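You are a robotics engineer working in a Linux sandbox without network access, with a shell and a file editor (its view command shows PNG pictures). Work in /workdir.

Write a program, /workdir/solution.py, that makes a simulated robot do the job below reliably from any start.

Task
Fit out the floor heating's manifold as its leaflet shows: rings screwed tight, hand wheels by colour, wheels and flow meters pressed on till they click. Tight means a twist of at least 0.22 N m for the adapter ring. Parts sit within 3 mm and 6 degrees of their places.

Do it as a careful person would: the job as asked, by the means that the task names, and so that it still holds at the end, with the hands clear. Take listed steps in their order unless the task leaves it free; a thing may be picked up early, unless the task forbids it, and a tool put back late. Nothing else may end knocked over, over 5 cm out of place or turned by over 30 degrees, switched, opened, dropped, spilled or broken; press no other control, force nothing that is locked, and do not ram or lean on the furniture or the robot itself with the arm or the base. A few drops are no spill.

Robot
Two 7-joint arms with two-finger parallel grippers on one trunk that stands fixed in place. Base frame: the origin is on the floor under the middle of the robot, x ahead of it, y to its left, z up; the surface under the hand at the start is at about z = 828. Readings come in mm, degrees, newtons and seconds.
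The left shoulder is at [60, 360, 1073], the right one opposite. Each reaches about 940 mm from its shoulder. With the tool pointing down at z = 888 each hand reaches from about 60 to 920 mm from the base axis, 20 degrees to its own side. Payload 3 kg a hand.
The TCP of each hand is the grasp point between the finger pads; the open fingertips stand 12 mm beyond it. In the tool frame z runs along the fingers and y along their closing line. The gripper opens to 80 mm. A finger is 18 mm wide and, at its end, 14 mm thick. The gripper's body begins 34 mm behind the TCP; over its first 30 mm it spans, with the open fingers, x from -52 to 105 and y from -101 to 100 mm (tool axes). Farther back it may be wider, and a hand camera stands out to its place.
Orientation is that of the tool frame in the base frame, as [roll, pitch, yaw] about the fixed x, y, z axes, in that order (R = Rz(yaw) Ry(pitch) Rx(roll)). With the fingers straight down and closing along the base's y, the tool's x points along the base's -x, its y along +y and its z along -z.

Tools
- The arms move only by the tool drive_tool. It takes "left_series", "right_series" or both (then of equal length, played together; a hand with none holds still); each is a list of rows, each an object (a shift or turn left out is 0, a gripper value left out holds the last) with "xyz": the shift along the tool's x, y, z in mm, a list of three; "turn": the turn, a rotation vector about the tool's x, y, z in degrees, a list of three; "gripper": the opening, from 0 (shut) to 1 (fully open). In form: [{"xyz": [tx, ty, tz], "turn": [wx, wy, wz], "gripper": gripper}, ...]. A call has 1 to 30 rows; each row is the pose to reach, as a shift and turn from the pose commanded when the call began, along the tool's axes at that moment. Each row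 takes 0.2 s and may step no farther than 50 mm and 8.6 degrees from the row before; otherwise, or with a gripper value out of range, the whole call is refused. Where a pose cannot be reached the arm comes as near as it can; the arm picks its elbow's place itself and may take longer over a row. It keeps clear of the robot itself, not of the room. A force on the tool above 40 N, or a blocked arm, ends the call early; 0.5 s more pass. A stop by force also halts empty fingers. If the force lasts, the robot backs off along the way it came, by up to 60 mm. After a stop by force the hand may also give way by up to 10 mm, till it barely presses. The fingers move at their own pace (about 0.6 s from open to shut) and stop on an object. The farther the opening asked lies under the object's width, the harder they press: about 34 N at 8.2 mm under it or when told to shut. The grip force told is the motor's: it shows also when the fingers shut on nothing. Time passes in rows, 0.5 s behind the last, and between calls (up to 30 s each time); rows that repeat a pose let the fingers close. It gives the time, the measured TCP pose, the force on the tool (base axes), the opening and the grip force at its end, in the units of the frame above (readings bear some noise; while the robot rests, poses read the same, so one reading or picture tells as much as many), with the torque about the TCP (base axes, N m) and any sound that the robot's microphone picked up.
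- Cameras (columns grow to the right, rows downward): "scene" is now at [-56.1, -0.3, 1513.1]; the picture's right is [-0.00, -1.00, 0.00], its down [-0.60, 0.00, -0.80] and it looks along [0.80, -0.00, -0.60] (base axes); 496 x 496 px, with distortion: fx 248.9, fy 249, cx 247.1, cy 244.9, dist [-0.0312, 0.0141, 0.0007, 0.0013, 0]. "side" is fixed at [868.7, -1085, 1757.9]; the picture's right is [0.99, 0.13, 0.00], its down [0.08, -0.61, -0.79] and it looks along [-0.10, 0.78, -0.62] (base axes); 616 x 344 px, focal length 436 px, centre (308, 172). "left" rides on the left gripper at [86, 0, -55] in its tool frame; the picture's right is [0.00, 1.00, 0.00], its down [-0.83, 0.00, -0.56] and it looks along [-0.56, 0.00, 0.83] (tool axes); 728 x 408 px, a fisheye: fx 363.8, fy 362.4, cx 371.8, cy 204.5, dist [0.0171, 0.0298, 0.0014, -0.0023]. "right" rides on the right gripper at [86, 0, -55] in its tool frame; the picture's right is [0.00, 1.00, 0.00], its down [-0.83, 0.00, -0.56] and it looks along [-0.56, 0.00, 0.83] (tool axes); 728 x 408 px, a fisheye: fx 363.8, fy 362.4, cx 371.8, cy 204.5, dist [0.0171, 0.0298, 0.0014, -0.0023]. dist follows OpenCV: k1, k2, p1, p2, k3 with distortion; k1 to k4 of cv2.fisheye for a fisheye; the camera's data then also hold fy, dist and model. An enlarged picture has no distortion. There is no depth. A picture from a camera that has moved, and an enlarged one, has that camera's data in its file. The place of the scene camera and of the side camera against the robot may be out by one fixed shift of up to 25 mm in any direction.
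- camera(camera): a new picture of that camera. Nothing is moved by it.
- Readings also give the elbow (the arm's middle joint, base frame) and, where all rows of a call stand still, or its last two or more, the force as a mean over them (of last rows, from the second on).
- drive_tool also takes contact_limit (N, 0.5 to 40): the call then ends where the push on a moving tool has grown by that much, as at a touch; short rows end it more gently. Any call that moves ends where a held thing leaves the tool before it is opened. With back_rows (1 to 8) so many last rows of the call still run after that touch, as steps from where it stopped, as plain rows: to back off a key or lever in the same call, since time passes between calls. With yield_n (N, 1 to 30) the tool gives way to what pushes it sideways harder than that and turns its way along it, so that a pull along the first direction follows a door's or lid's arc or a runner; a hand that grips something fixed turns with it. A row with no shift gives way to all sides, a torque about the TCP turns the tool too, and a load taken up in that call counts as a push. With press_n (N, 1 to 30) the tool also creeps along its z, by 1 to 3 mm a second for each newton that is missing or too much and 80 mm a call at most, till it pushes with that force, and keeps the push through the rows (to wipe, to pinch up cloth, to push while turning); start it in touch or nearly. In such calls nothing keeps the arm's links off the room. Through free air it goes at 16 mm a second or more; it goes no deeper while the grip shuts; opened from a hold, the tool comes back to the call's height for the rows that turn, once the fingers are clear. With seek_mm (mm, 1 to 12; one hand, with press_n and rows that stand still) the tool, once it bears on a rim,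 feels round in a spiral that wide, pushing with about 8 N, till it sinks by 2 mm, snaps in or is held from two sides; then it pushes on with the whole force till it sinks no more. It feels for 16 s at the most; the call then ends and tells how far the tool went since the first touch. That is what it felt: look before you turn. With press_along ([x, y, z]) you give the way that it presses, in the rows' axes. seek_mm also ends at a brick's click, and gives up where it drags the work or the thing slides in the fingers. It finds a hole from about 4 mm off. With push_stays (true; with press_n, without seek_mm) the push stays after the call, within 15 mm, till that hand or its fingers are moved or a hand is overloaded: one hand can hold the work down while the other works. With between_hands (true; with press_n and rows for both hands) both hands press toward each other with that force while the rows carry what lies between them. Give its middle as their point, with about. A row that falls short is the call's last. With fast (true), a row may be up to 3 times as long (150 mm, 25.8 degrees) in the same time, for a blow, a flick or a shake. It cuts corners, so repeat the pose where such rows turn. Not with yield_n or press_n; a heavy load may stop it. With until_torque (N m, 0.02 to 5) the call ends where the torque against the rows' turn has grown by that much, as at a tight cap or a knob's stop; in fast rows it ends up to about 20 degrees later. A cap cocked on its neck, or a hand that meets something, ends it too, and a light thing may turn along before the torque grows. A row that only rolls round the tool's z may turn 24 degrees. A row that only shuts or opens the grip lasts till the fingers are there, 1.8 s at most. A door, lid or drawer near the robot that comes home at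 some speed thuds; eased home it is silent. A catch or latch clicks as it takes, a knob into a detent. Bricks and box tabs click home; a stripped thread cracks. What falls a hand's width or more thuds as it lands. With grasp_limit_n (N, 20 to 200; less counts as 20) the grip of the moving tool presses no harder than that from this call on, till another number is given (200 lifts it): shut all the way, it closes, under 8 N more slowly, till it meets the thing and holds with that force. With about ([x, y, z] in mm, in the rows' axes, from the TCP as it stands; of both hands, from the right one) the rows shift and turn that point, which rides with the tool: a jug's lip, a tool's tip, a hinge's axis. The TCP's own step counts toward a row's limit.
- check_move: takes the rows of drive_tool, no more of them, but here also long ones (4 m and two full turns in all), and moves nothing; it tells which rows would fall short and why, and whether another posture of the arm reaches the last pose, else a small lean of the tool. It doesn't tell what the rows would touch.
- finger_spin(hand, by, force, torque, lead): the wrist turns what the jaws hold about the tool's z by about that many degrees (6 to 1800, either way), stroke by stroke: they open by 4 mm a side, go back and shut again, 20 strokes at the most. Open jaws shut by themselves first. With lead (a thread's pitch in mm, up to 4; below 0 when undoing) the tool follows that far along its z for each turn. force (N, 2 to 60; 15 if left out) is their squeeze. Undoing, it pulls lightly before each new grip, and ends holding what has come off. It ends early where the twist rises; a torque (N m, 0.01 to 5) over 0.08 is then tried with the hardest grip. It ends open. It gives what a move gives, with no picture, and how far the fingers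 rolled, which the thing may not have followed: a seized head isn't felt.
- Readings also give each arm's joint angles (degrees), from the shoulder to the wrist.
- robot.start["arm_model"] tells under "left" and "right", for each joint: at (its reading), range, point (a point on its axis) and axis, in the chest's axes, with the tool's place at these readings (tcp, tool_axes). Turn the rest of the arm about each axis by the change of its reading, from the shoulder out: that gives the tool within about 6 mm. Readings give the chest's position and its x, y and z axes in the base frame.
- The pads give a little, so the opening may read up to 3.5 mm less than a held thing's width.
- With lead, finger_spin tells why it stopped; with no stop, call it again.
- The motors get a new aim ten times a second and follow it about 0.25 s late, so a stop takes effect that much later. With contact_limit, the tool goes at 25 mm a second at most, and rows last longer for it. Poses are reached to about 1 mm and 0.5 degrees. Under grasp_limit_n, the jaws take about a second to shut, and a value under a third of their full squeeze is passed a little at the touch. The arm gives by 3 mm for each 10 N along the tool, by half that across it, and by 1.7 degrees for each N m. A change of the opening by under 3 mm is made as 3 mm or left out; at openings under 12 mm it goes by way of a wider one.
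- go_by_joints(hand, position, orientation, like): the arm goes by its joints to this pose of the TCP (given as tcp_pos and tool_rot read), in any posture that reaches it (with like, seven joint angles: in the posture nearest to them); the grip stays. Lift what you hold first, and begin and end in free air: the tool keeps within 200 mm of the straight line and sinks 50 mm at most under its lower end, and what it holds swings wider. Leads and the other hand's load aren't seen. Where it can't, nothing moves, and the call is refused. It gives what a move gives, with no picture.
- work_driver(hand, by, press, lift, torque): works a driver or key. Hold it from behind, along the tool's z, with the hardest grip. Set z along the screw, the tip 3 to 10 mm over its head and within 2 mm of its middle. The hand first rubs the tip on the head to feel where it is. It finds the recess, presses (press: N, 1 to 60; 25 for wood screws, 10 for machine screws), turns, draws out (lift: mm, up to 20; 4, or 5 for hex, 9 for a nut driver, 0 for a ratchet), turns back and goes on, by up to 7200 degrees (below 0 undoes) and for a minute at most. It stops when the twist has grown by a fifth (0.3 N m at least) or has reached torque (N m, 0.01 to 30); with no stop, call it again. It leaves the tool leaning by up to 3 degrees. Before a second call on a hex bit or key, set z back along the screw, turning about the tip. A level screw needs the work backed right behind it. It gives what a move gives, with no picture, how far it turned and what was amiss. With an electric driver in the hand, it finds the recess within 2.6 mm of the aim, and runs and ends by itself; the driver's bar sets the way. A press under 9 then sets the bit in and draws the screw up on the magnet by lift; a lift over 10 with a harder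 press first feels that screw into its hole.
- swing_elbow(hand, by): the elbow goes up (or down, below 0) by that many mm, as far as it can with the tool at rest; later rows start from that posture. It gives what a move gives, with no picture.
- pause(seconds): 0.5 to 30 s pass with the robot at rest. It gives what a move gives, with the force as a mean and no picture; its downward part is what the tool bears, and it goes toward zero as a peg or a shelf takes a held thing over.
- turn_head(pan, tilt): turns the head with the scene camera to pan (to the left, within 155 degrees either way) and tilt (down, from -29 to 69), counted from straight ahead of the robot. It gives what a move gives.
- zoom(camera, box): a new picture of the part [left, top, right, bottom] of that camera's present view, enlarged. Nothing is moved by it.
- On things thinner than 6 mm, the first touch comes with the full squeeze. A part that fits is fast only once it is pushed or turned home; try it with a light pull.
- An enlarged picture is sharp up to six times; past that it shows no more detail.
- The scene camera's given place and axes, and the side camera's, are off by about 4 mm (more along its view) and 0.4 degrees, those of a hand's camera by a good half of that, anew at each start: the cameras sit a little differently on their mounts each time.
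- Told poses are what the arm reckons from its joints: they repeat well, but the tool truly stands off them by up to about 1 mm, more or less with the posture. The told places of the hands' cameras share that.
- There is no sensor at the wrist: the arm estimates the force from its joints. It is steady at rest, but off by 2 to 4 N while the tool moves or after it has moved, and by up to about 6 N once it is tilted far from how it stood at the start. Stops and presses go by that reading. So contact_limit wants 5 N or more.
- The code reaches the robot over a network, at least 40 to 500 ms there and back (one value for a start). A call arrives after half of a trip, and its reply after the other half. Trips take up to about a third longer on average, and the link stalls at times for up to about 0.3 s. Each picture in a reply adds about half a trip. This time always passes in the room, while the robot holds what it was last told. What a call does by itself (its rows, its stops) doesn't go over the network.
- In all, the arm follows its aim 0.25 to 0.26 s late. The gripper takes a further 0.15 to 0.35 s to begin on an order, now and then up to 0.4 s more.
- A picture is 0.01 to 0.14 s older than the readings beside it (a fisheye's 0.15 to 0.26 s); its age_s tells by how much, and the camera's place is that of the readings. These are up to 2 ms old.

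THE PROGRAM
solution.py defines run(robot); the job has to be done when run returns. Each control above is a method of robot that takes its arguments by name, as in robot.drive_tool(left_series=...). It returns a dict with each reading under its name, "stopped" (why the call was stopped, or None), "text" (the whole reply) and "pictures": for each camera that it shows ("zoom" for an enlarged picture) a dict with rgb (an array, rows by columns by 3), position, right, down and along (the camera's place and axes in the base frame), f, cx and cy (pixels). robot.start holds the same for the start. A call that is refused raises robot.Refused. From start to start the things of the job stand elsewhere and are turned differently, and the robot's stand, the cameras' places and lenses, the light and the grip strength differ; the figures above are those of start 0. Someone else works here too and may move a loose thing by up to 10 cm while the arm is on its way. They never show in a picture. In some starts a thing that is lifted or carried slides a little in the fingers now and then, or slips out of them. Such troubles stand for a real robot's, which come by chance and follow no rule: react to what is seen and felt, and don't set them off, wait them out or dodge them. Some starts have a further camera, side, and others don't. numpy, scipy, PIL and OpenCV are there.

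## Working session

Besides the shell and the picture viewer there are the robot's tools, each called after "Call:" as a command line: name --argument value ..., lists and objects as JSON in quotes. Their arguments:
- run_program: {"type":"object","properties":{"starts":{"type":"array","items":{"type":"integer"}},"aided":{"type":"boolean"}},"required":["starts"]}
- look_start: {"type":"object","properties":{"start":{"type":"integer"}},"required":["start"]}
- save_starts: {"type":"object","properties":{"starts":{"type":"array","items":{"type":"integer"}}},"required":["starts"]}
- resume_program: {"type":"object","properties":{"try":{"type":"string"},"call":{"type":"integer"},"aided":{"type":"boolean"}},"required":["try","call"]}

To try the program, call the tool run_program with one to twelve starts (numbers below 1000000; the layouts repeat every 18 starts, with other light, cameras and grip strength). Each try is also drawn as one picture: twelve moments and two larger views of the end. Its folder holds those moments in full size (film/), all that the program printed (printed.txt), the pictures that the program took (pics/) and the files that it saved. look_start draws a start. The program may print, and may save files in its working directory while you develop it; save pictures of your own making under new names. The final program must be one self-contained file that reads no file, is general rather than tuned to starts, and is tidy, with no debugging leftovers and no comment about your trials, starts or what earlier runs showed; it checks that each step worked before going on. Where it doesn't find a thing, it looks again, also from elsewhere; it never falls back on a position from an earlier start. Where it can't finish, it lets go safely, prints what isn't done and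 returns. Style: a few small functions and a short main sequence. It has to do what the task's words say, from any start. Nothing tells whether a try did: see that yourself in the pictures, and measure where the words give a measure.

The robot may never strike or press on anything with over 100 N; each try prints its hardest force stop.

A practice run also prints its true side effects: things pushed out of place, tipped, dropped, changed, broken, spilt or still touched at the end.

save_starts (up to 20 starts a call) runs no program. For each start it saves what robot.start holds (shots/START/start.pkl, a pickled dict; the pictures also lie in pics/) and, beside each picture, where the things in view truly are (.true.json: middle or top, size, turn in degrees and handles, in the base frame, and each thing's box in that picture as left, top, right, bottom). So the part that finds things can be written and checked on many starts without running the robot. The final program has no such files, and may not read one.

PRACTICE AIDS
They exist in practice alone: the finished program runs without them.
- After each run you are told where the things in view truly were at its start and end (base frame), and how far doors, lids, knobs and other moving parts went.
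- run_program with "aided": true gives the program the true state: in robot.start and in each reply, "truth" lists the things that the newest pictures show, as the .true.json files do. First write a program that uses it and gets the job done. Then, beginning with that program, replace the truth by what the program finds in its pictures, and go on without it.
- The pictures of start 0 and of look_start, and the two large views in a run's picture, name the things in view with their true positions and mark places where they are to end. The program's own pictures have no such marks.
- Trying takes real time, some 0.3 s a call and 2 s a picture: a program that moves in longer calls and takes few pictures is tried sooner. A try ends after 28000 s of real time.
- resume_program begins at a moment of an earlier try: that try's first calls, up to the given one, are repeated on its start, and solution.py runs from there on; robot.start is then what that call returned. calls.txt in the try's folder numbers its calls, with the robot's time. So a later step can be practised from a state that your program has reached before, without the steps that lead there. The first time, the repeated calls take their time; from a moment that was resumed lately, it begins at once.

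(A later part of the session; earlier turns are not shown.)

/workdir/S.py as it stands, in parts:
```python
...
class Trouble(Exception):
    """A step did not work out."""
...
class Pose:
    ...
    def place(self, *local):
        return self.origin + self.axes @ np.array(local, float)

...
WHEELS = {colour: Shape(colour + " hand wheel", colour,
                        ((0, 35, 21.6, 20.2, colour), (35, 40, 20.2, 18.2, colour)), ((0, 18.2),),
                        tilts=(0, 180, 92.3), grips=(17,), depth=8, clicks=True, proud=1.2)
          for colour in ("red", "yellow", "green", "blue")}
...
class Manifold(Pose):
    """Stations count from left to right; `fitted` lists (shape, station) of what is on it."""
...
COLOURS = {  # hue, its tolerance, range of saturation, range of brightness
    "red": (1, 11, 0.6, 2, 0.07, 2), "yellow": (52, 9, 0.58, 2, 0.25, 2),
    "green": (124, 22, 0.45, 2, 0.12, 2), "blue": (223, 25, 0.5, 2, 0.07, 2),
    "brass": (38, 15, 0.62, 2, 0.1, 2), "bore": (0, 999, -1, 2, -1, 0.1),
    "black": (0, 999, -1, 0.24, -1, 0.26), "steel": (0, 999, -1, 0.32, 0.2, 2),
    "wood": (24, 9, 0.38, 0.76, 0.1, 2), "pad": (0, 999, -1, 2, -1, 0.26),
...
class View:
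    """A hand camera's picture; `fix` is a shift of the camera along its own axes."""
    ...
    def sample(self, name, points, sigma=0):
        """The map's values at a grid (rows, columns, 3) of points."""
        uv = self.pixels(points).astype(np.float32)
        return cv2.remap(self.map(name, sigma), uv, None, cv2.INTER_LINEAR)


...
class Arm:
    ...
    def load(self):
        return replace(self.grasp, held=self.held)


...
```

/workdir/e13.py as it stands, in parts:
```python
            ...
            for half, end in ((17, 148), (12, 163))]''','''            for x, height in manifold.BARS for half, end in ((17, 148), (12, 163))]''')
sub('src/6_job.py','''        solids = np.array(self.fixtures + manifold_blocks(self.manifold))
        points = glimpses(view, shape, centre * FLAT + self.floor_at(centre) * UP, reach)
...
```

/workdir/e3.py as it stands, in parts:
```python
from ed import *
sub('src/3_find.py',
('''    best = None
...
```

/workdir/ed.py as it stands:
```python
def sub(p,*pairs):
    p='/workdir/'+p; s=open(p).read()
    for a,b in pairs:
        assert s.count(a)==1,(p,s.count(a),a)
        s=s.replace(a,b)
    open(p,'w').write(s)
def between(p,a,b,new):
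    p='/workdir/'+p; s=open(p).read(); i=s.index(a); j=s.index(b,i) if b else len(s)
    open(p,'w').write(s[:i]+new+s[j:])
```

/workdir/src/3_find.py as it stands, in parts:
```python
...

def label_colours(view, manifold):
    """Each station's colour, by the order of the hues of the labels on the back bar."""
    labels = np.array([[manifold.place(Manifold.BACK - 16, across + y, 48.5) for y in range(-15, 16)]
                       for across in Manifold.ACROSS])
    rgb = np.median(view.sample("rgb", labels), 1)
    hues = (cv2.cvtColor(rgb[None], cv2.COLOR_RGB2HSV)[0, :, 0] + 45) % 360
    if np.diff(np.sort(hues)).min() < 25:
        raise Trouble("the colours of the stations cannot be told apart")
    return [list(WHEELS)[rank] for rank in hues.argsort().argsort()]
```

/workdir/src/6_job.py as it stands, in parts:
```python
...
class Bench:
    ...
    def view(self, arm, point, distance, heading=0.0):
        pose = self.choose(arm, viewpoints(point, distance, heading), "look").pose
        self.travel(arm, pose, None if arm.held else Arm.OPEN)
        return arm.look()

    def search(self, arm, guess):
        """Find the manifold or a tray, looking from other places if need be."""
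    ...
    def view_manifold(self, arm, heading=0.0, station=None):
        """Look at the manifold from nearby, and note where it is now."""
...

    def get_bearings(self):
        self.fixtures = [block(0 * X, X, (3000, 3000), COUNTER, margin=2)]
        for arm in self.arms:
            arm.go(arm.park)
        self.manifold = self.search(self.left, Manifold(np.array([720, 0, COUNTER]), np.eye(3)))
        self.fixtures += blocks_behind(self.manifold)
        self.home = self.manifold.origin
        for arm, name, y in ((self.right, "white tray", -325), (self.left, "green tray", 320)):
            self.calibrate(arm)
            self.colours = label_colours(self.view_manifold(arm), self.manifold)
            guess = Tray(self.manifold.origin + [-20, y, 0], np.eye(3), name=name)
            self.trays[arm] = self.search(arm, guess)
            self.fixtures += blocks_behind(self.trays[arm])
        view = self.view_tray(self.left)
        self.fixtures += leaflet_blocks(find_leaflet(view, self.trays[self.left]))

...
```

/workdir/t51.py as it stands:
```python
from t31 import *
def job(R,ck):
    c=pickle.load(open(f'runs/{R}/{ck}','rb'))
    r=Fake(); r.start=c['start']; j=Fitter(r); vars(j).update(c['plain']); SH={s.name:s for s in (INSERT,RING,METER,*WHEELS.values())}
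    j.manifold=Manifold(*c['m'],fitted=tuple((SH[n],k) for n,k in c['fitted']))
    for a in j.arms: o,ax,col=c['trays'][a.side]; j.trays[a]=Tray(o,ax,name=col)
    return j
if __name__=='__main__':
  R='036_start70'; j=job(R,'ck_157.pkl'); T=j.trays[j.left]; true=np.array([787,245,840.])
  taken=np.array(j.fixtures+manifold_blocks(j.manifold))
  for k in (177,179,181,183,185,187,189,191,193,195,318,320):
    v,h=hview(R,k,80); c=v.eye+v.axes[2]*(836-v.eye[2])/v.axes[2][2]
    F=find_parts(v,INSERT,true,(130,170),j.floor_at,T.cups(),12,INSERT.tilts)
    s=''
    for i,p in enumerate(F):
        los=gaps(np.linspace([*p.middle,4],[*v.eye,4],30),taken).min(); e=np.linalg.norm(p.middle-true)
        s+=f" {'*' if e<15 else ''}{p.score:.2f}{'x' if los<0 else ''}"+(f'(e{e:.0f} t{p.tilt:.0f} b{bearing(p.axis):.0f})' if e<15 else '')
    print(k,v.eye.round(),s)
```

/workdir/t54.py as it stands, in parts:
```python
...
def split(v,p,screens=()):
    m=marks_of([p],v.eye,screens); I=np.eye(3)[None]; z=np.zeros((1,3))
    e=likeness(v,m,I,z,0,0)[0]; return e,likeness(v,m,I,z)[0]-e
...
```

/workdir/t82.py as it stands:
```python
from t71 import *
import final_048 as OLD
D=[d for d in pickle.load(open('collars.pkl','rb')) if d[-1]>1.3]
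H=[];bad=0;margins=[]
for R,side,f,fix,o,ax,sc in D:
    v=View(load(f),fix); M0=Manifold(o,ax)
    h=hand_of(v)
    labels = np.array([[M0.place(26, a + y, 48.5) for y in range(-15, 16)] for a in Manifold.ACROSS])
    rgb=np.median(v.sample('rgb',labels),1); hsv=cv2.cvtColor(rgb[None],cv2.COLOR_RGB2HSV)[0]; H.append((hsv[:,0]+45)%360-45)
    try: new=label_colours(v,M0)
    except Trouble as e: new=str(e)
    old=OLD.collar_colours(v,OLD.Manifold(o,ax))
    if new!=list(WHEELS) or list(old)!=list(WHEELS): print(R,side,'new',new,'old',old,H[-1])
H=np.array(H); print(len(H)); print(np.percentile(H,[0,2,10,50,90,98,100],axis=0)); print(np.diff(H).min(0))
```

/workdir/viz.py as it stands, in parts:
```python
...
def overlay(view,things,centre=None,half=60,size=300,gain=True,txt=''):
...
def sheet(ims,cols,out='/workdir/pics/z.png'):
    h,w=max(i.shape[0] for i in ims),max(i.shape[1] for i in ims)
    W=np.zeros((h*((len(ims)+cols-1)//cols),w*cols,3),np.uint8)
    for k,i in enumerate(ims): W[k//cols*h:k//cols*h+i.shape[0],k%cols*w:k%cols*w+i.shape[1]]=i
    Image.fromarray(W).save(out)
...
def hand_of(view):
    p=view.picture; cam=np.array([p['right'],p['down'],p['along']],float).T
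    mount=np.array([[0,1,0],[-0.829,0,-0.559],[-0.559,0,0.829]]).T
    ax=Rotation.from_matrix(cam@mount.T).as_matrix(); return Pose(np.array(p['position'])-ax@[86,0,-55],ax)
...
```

View /workdir/pics/z.png

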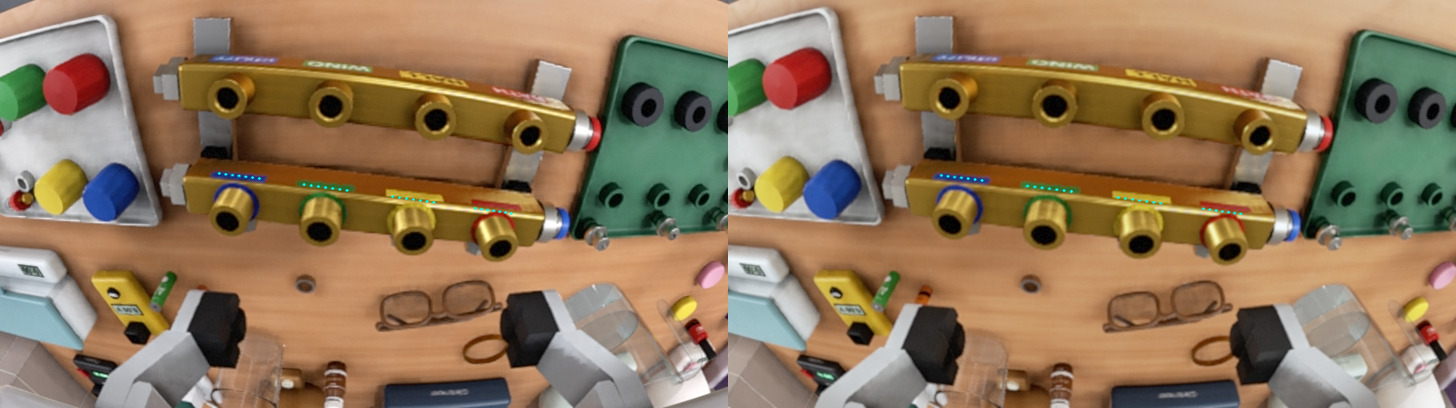

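```bash
cd /workdir && python3 - <<'EOF'
import ed
ed.between('src/3_find.py','def label_colours',None,'''def label_colours(view, manifold):
    """Each station's colour: the one nearest in hue to its label on the back bar."""
    labels = np.array([[manifold.place(Manifold.BACK - 16, across + y, 48.5) for y in range(-15, 16)]
                       for across in Manifold.ACROSS])
    rgb = np.median(view.sample("rgb", labels), 1)
    return [max(WHEELS, key=lambda colour: np.cos(np.radians(hue - COLOURS[colour][0])))
            for hue in cv2.cvtColor(rgb[None], cv2.COLOR_RGB2HSV)[0, :, 0]]
''')
ed.sub('src/6_job.py',('''            self.colours = label_colours(self.view_manifold(arm), self.manifold)
''','''            self.colours = self.read_colours(arm)
'''),('''    def get_bearings(self):''','''    def read_colours(self, arm):
        for heading in (0, 15, -15, 30, -30):
            colours = label_colours(self.view_manifold(arm, heading), self.manifold)
            if set(colours) == set(WHEELS):
                return colours
        raise Trouble("the colours of the stations cannot be told apart")

    def get_bearings(self):'''))
EOF
python3 t82.py | head -5; head -8 runs/041_start108016/log.txt; python3 - <<'EOF'
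import pickle,numpy as np
for d in pickle.load(open('/workdir/collars.pkl','rb')):
    if d[0] in ('041_start108016','048_start232'): print(d[0],d[1],d[4].round(1),np.degrees(np.arctan2(d[5][1,0],d[5][0,0])).round(1),round(d[6],2))
EOF
cat > t84.py <<'EOF'
import re,glob,collections,numpy as np
S=collections.defaultdict(list)
for f in sorted(glob.glob('runs/0[45]*_*/log.txt')+glob.glob('runs/039_*/log.txt')):
    R=f.split('/')[1]
    if R[:3] in('042','043','046','047','049'): continue
    t=open(f).read(); per=collections.defaultdict(list); cur=None
    for l in t.split('\n'):
        m=re.search(r'\] fit (.*) \d$',l)
        if m: cur=m[1]
        if ' survey ' in l:
            for n,ti,s in re.findall(r'(\w{3})\[[^\]]*\]t(\d+):([\d.]+)',l): per['survey '+n+(' lying' if 30<int(ti)<150 else '')].append(float(s))
        m=re.search(r'view_manifold .* s([\d.]+)>',l)
        if m: per['manifold'].append(float(m[1]))
        m=re.search(r' search .* s([\d.]+)>',l)
        if m: per['search'].append(float(m[1]))
        m=re.search(r'see/(pick|confirm|check_aim) .* s([-\d.]+)$',l)
        if m: per[m[1]+' '+cur].append(float(m[2]))
    for k,v in per.items(): S[k].append((np.median(v),min(v),R))
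for k in sorted(S):
    a=sorted(S[k]); b=sorted(S[k],key=lambda x:x[1])
    print(f'{k:28s} n{len(a)} med {np.median([x[0] for x in a]):.2f} | lowest medians',' '.join(f'{x[0]:.2f}({x[2][9:]})' for x in a[:3]),'| mins',' '.join(f'{x[1]:.2f}({x[2][9:]})' for x in b[:3]))
EOF
python3 t84.py
```

```text
041_start108016 left new ['yellow', 'yellow', 'green', 'blue'] old ('red', 'yellow', 'green', 'blue') [ 39.15  40.54 105.36 230.6 ]
048_start232 left new ['yellow', 'yellow', 'green', 'blue'] old ('red', 'yellow', 'green', 'blue') [ 33.1   43.56 107.92 229.08]
050_start300 left new ['red', 'yellow', 'green', 'blue'] old ('red', 'green', 'yellow', 'blue') [  3.13  40.75 109.78 225.27]
172
[[  0.12  40.54  98.98 223.94]
[   4    8] search <[786.7  75.7 828. ] y-7.8 s1.65>
[  11   24] calibrate [ 0.6 -0.8 -1.6]
[  13   27] view_manifold <[791.6  76.2 828. ] y-7.7 s1.86>
[  15   31] search <[ 746.7 -251.6  828. ] y-2.4 s1.70>
[  22   44] calibrate [-0.1  2.1 -0.4]
[  24   47] view_manifold <[789.8  76.1 828. ] y-7.8 s1.93>
[  26   51] search <[764.8 401.7 828. ] y0.7 s1.83>
[  28   53] -- done step 1
041_start108016 right [793.4  76.2 828. ] -7.7 1.82
041_start108016 left [763.8  81.3 828. ] -9.6 1.44
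048_start232 right [789.8  76.3 828. ] -7.6 1.86
048_start232 left [767.4  80.2 828. ] -8.7 1.54
check_aim valve insert       n50 med 1.76 | lowest medians 1.67(93) 1.67(101) 1.68(302) | mins 1.54(307) 1.55(211) 1.55(301)
confirm adapter ring         n50 med 1.54 | lowest medians 0.92(300) 1.23(91) 1.24(95) | mins 0.89(300) 1.17(91) 1.20(206)
confirm blue hand wheel      n50 med 1.88 | lowest medians 1.81(106) 1.82(98) 1.83(206) | mins 1.81(106) 1.82(98) 1.83(206)
confirm flow meter           n50 med 1.77 | lowest medians 1.71(98) 1.71(180017) 1.73(208) | mins 1.43(98) 1.45(72008) 1.53(206)
confirm green hand wheel     n49 med 1.84 | lowest medians 1.76(306) 1.77(106) 1.78(96) | mins 1.76(306) 1.77(106) 1.78(96)
confirm red hand wheel       n50 med 1.77 | lowest medians 1.68(106) 1.69(104) 1.69(99) | mins 1.68(106) 1.69(104) 1.69(99)
confirm valve insert         n50 med 1.34 | lowest medians 0.85(300) 1.02(104) 1.15(302) | mins 0.78(300) 0.90(104) 1.07(99)
confirm yellow hand wheel    n49 med 1.77 | lowest medians 1.67(36013) 1.69(18007) 1.69(208) | mins 1.67(36013) 1.69(18007) 1.69(208)
manifold                     n50 med 1.71 | lowest medians 1.54(300) 1.65(104) 1.66(200) | mins 1.04(98) 1.07(206) 1.07(209)
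pick adapter ring            n50 med 1.90 | lowest medians 1.46(91) 1.49(300) 1.57(211) | mins 1.30(300) 1.37(91) 1.38(54002)
pick blue hand wheel         n50 med 1.88 | lowest medians 1.10(303) 1.62(305) 1.72(304) | mins 0.82(303) 1.09(304) 1.09(305)
pick flow meter              n50 med 1.52 | lowest medians 1.39(72008) 1.41(307) 1.42(98) | mins 1.14(307) 1.17(304) 1.23(201)
pick green hand wheel        n50 med 1.83 | lowest medians 1.15(306) 1.71(54002) 1.74(144009) | mins 0.54(306) 1.71(54002) 1.74(144009)
pick red hand wheel          n50 med 1.85 | lowest medians 1.25(201) 1.74(94) 1.75(126012) | mins 0.61(201) 1.74(94) 1.75(126012)
pick valve insert            n50 med 1.51 | lowest medians 1.06(300) 1.23(104) 1.31(302) | mins 0.02(144009) 0.02(309) 0.04(204)
pick yellow hand wheel       n50 med 1.79 | lowest medians 0.94(210) 1.01(304) 1.65(98) | mins 0.11(210) 0.17(304) 1.65(98)
search                       n50 med 1.88 | lowest medians 1.54(206) 1.55(98) 1.57(107) | mins 1.23(18007) 1.24(205) 1.46(206)
survey ada                   n50 med 2.01 | lowest medians 1.60(54002) 1.65(91) 1.70(300) | mins 1.36(300) 1.39(91) 1.40(211)
survey blu                   n50 med 1.88 | lowest medians 1.77(106) 1.82(209) 1.83(101) | mins 1.43(304) 1.57(210) 1.61(300)
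survey blu lying             n10 med 1.61 | lowest medians 1.22(305) 1.42(304) 1.47(303) | mins 1.17(305) 1.32(303) 1.37(308)
survey flo                   n47 med 1.50 | lowest medians 1.39(72008) 1.43(106) 1.43(90014) | mins 1.21(106) 1.22(209) 1.25(101)
survey flo lying             n50 med 1.29 | lowest medians 1.04(309) 1.06(304) 1.08(101) | mins 0.87(204) 0.90(309) 0.91(72008)
survey gre                   n50 med 1.96 | lowest medians 1.83(100) 1.84(208) 1.84(209) | mins 1.76(100) 1.79(198010) 1.79(208)
survey gre lying             n1 med 1.82 | lowest medians 1.82(104) | mins 1.71(104)
survey red                   n50 med 1.91 | lowest medians 1.77(96) 1.79(204) 1.87(107) | mins 1.77(96) 1.79(204) 1.87(107)
survey val                   n50 med 1.46 | lowest medians 1.15(300) 1.31(305) 1.33(104) | mins 1.05(104) 1.06(300) 1.17(98)
survey val lying             n21 med 1.30 | lowest medians 1.10(300) 1.20(302) 1.23(307) | mins 0.82(302) 1.09(300) 1.10(307)
survey yel                   n50 med 1.81 | lowest medians 1.75(106) 1.75(205) 1.77(309) | mins 1.72(300) 1.73(210) 1.74(106)
```

```bash
cd /workdir && cat > t85.py <<'EOF'
from t71 import *
D=pickle.load(open('collars.pkl','rb'))
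def pts(h,w=80): return np.array([h.place(9.5,s*(w/2+y),z) for s in (-1,1) for y,z in [(y,z) for z in (-14,-18,-22,-26,-30) for y in (12,15,18,21)]])
rows=[];ims=[]
for R,side,f,fix,o,ax,sc in D:
    v=View(load(f),fix); h=hand_of(v); M0=Manifold(o,ax)
    g=np.median(v.sample('rgb',pts(h)[None])[0],0)
    wp=np.array([M0.place(x,y,0) for x in (-90,-85,70,80,90) for y in range(-100,101,10)])
    w=np.median(v.sample('rgb',wp[None])[0],0)
    rows.append((R,side,g,w,f,fix))
rows.sort(key=lambda r:r[2][0]/r[2][2])
for r in rows[:5]+rows[len(rows)//2:len(rows)//2+2]+rows[-8:]:
    print(r[0],r[1],'finger',r[2].round(2),(r[2]/r[2][1]).round(2),'wood',r[3].round(2),(r[3]/r[3][1]).round(2))
G=np.array([r[2]/r[2][1] for r in rows]); W=np.array([r[3]/r[3][1] for r in rows])
print(np.percentile(G,[0,5,50,95,100],axis=0)); print(np.percentile(W,[0,5,50,95,100],axis=0)); print(np.percentile(W/G,[0,5,50,95,100],axis=0))
print('bright',np.percentile([r[2][1] for r in rows],[0,5,50,95,100]),np.percentile([r[3][1] for r in rows],[0,5,50,95,100]))
for r in (rows[0],rows[len(rows)//2],rows[-2],rows[-1]):
    v=View(load(r[4]),r[5]); ims.append(overlay(v,[pts(hand_of(v))],size=728,gain=False,txt=r[0]))
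sheet(ims,2)
pickle.dump(rows,open('casts.pkl','wb'))
EOF
python3 t85.py
```

```text
041_start54002 left finger [0.37 0.38 0.41] [0.99 1.   1.07] wood [0.59 0.44 0.16] [1.33 1.   0.36]
044_start204 right finger [0.37 0.36 0.4 ] [1.02 1.   1.1 ] wood [0.52 0.36 0.11] [1.45 1.   0.3 ]
033_start49 right finger [0.41 0.43 0.44] [0.96 1.   1.03] wood [0.32 0.23 0.04] [1.42 1.   0.19]
037_start76 left finger [0.42 0.43 0.44] [0.97 1.   1.03] wood [0.49 0.33 0.12] [1.47 1.   0.35]
042_start112 right finger [0.63 0.64 0.67] [0.99 1.   1.06] wood [0.74 0.54 0.22] [1.36 1.   0.41]
044_start207 left finger [0.46 0.44 0.41] [1.04 1.   0.93] wood [0.54 0.38 0.13] [1.43 1.   0.35]
037_start80 left finger [0.47 0.43 0.42] [1.08 1.   0.96] wood [0.47 0.32 0.08] [1.46 1.   0.25]
040_start98 right finger [0.32 0.27 0.24] [1.2  1.   0.88] wood [0.21 0.07 0.01] [2.92 1.   0.08]
045_start214 right finger [0.54 0.44 0.39] [1.23 1.   0.89] wood [0.74 0.45 0.15] [1.66 1.   0.34]
048_start229 left finger [0.3  0.28 0.22] [1.06 1.   0.76] wood [0.58 0.41 0.16] [1.42 1.   0.4 ]
048_start232 left finger [0.37 0.31 0.26] [1.2  1.   0.84] wood [0.47 0.33 0.09] [1.39 1.   0.26]
040_start104 left finger [0.39 0.33 0.27] [1.18 1.   0.82] wood [0.21 0.05 0.01] [3.96 1.   0.11]
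050_start300 left finger [0.57 0.46 0.39] [1.23 1.   0.85] wood [0.68 0.4  0.09] [1.67 1.   0.22]
048_start236 right finger [0.43 0.37 0.29] [1.17 1.   0.8 ] wood [0.61 0.39 0.2 ] [1.56 1.   0.5 ]
040_start94 right finger [0.39 0.31 0.25] [1.27 1.   0.8 ] wood [0.63 0.41 0.1 ] [1.55 1.   0.25]
[[0.96 1.   0.76]
 [0.98 1.   0.85]
 [1.06 1.   0.96]
 [1.18 1.   1.04]
 [1.27 1.   1.1 ]]
[[nan nan nan]
 [nan nan nan]
 [nan nan nan]
 [nan nan nan]
 [nan nan nan]]
[[nan nan nan]
 [nan nan nan]
 [nan nan nan]
 [nan nan nan]
 [nan nan nan]]
bright [0.18 0.27 0.45 0.6  0.66] [0.   0.08 0.4  0.5  0.57]/workdir/t85.py:14: RuntimeWarning: invalid value encountered in divide
  G=np.array([r[2]/r[2][1] for r in rows]); W=np.array([r[3]/r[3][1] for r in rows])
```

View /workdir/pics/z.png

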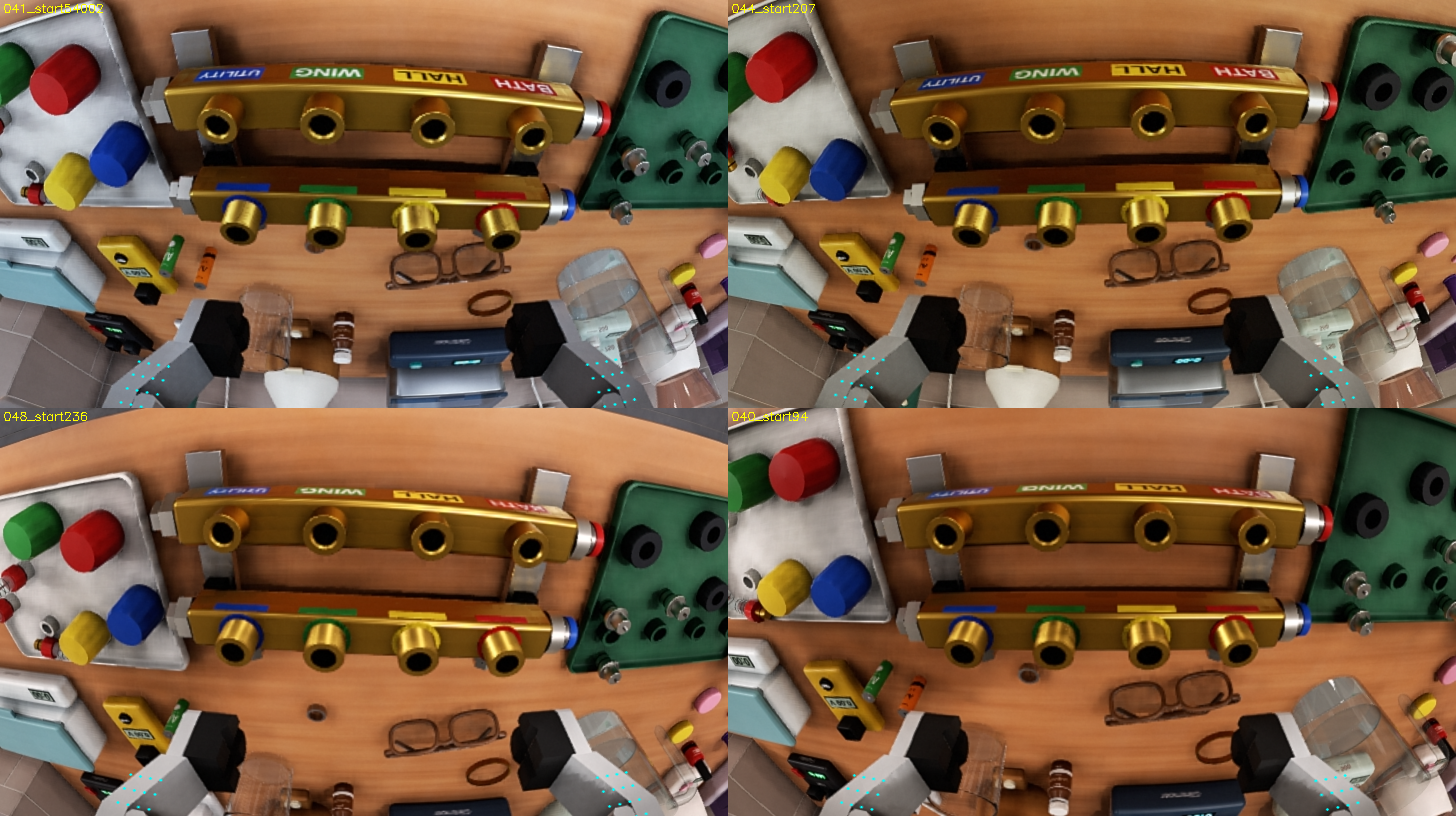

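```bash
cd /workdir && cat > t86.py <<'EOF'
from t71 import *
rows=pickle.load(open('casts.pkl','rb'))
def white(rgb):
    p=rgb.reshape(-1,3); hi,lo=p.max(1),p.min(1)
    k=(lo>0.65*hi)&(hi>0.5)&(hi<0.97)
    return np.median(p[k]/p[k,1:2],0),k.mean()
out=[]
for R,side,g,w,f,fix in rows:
    v=View(load(f),fix); e,n=white(v.rgb)
    sc={}
    lf=f'runs/{R}/log.txt'
    if os.path.exists(lf):
        cur=None; per=collections.defaultdict(list)
        for l in open(lf):
            m=re.search(r'\] fit (.*) \d$',l)
            if m: cur=m[1]
            m=re.search(r'see/(pick|confirm) .* s([-\d.]+)$',l)
            if m and cur: per[m[1][0]+cur[:3]].append(float(m[2]))
        sc={k:round(float(np.median(x)),2) for k,x in per.items() if (k[1:] in ('val','ada'))==(side=='left')}
    out.append((R,side,e,n,sc,f))
if __name__=='__main__':
  E=np.array([o[2] for o in out]); print(np.percentile(E,[0,5,25,50,75,95,100],axis=0).round(3)); print(np.percentile([o[3] for o in out],[0,50,100]))
  for key,name in ((lambda o:o[2][0]/o[2][2],'r/b'),(lambda o:o[2][0]*o[2][2],'rb/gg')):
    print(name); s=sorted([o for o in out if o[4] and int(o[0][:3])>=39],key=key)
    for o in s[:5]+s[-7:]: print('  ',o[0],o[1],o[2].round(3).tolist().__repr__()[:60] and np.round(o[2].astype(float),3),o[4])
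  pickle.dump(out,open('whites.pkl','wb'))
EOF
python3 t86.py
```

```text
[[0.94 1.   0.85]
 [0.98 1.   0.9 ]
 [1.   1.   0.94]
 [1.03 1.   0.96]
 [1.05 1.   0.99]
 [1.1  1.   1.02]
 [1.18 1.   1.05]]
[0.06 0.13 0.31]
r/b
   039_start90 right [0.94 1.   1.02] {'pred': 1.85, 'cred': 1.79, 'pyel': 1.87, 'cyel': 1.73, 'pgre': 1.89, 'cgre': 1.84, 'pblu': 1.91, 'cblu': 1.91, 'pflo': 1.48, 'cflo': 1.8}
   039_start91 left [0.99 1.   1.05] {'pval': 1.57, 'cval': 1.65, 'pada': 1.46, 'cada': 1.23}
   044_start204 right [0.98 1.   1.04] {'pred': 1.82, 'cred': 1.8, 'pyel': 1.92, 'cyel': 1.8, 'pgre': 1.86, 'cgre': 1.78, 'pblu': 1.8, 'cblu': 1.84, 'pflo': 1.43, 'cflo': 1.74}
   041_start54002 left [0.98 1.   1.03] {'pval': 1.56, 'cval': 1.5, 'pada': 1.6, 'cada': 1.43}
   042_start119 right [0.98 1.   1.03] {'pyel': 1.78, 'cyel': 1.66, 'pgre': 1.82, 'cgre': 1.85, 'pblu': 0.35}
   044_start210 right [1.1  1.   0.93] {'pred': 1.8, 'cred': 1.76, 'pyel': 0.94, 'cyel': 1.85, 'pgre': 1.82, 'cgre': 1.82, 'pblu': 1.87, 'cblu': 1.87, 'pflo': 1.69, 'cflo': 1.75}
   050_start302 left [1.12 1.   0.9 ] {'pval': 1.31, 'cval': 1.15, 'pada': 1.88, 'cada': 1.59}
   040_start98 right [1.13 1.   0.9 ] {'pred': 1.93, 'cred': 1.79, 'pyel': 1.65, 'cyel': 1.79, 'pgre': 1.89, 'cgre': 1.8, 'pblu': 1.81, 'cblu': 1.82, 'pflo': 1.42, 'cflo': 1.71}
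   040_start104 left [1.09 1.   0.86] {'pval': 1.23, 'cval': 1.02, 'pada': 1.86, 'cada': 1.34}
   044_start206 right [1.1  1.   0.85] {'pred': 1.88, 'cred': 1.8, 'pyel': 1.67, 'cyel': 1.81, 'pgre': 1.92, 'cgre': 1.78, 'pblu': 1.86, 'cblu': 1.83, 'pflo': 1.43, 'cflo': 1.77}
   042_start116 right [1.16 1.   0.89] {'pyel': 1.65, 'cyel': 1.8, 'pgre': 1.82, 'cgre': 1.81, 'pblu': 1.95, 'cblu': 1.86}
   050_start300 left [1.18 1.   0.88] {'pval': 1.06, 'cval': 0.85, 'pada': 1.49, 'cada': 0.92}
rb/gg
   040_start104 left [1.09 1.   0.86] {'pval': 1.23, 'cval': 1.02, 'pada': 1.86, 'cada': 1.34}
   044_start206 left [1.05 1.   0.9 ] {'pval': 1.48, 'cval': 1.18, 'pada': 1.97, 'cada': 1.31}
   044_start206 right [1.1  1.   0.85] {'pred': 1.88, 'cred': 1.8, 'pyel': 1.67, 'cyel': 1.81, 'pgre': 1.92, 'cgre': 1.78, 'pblu': 1.86, 'cblu': 1.83, 'pflo': 1.43, 'cflo': 1.77}
   044_start202 left [1.02 1.   0.93] {'pval': 1.61, 'cval': 1.33, 'pada': 1.9, 'cada': 1.56}
   040_start102 right [0.98 1.   0.97] {'pred': 1.87, 'cred': 1.77, 'pyel': 1.88, 'cyel': 1.85, 'pgre': 1.93, 'cgre': 1.82, 'pblu': 1.88, 'cblu': 1.91, 'pflo': 1.52, 'cflo': 1.73}
   050_start300 left [1.18 1.   0.88] {'pval': 1.06, 'cval': 0.85, 'pada': 1.49, 'cada': 0.92}
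   042_start109 right [1.03 1.   1.  ] {'pyel': 1.75, 'cyel': 1.75, 'pgre': 1.06, 'pblu': 1.26, 'cblu': 1.83}
   050_start306 right [1.04 1.   0.99] {'pred': 1.79, 'cred': 1.7, 'pyel': 1.79, 'cyel': 1.75, 'pgre': 1.15, 'cgre': 1.76, 'pblu': 1.9, 'cblu': 1.84, 'pflo': 1.43, 'cflo': 1.77}
   042_start123 left [1.05 1.   0.98] {'pval': 1.5, 'cval': 1.31, 'pada': 2.0, 'cada': 1.59}
   041_start198010 left [1.05 1.   0.99] {'pval': 1.56, 'cval': 1.34, 'pada': 1.77, 'cada': 1.56}
   039_start91 left [0.99 1.   1.05] {'pval': 1.57, 'cval': 1.65, 'pada': 1.46, 'cada': 1.23}
   042_start109 left [1.11 1.   0.94] {'pval': 1.43, 'cval': 1.14, 'pada': 1.93, 'cada': 1.42}
```

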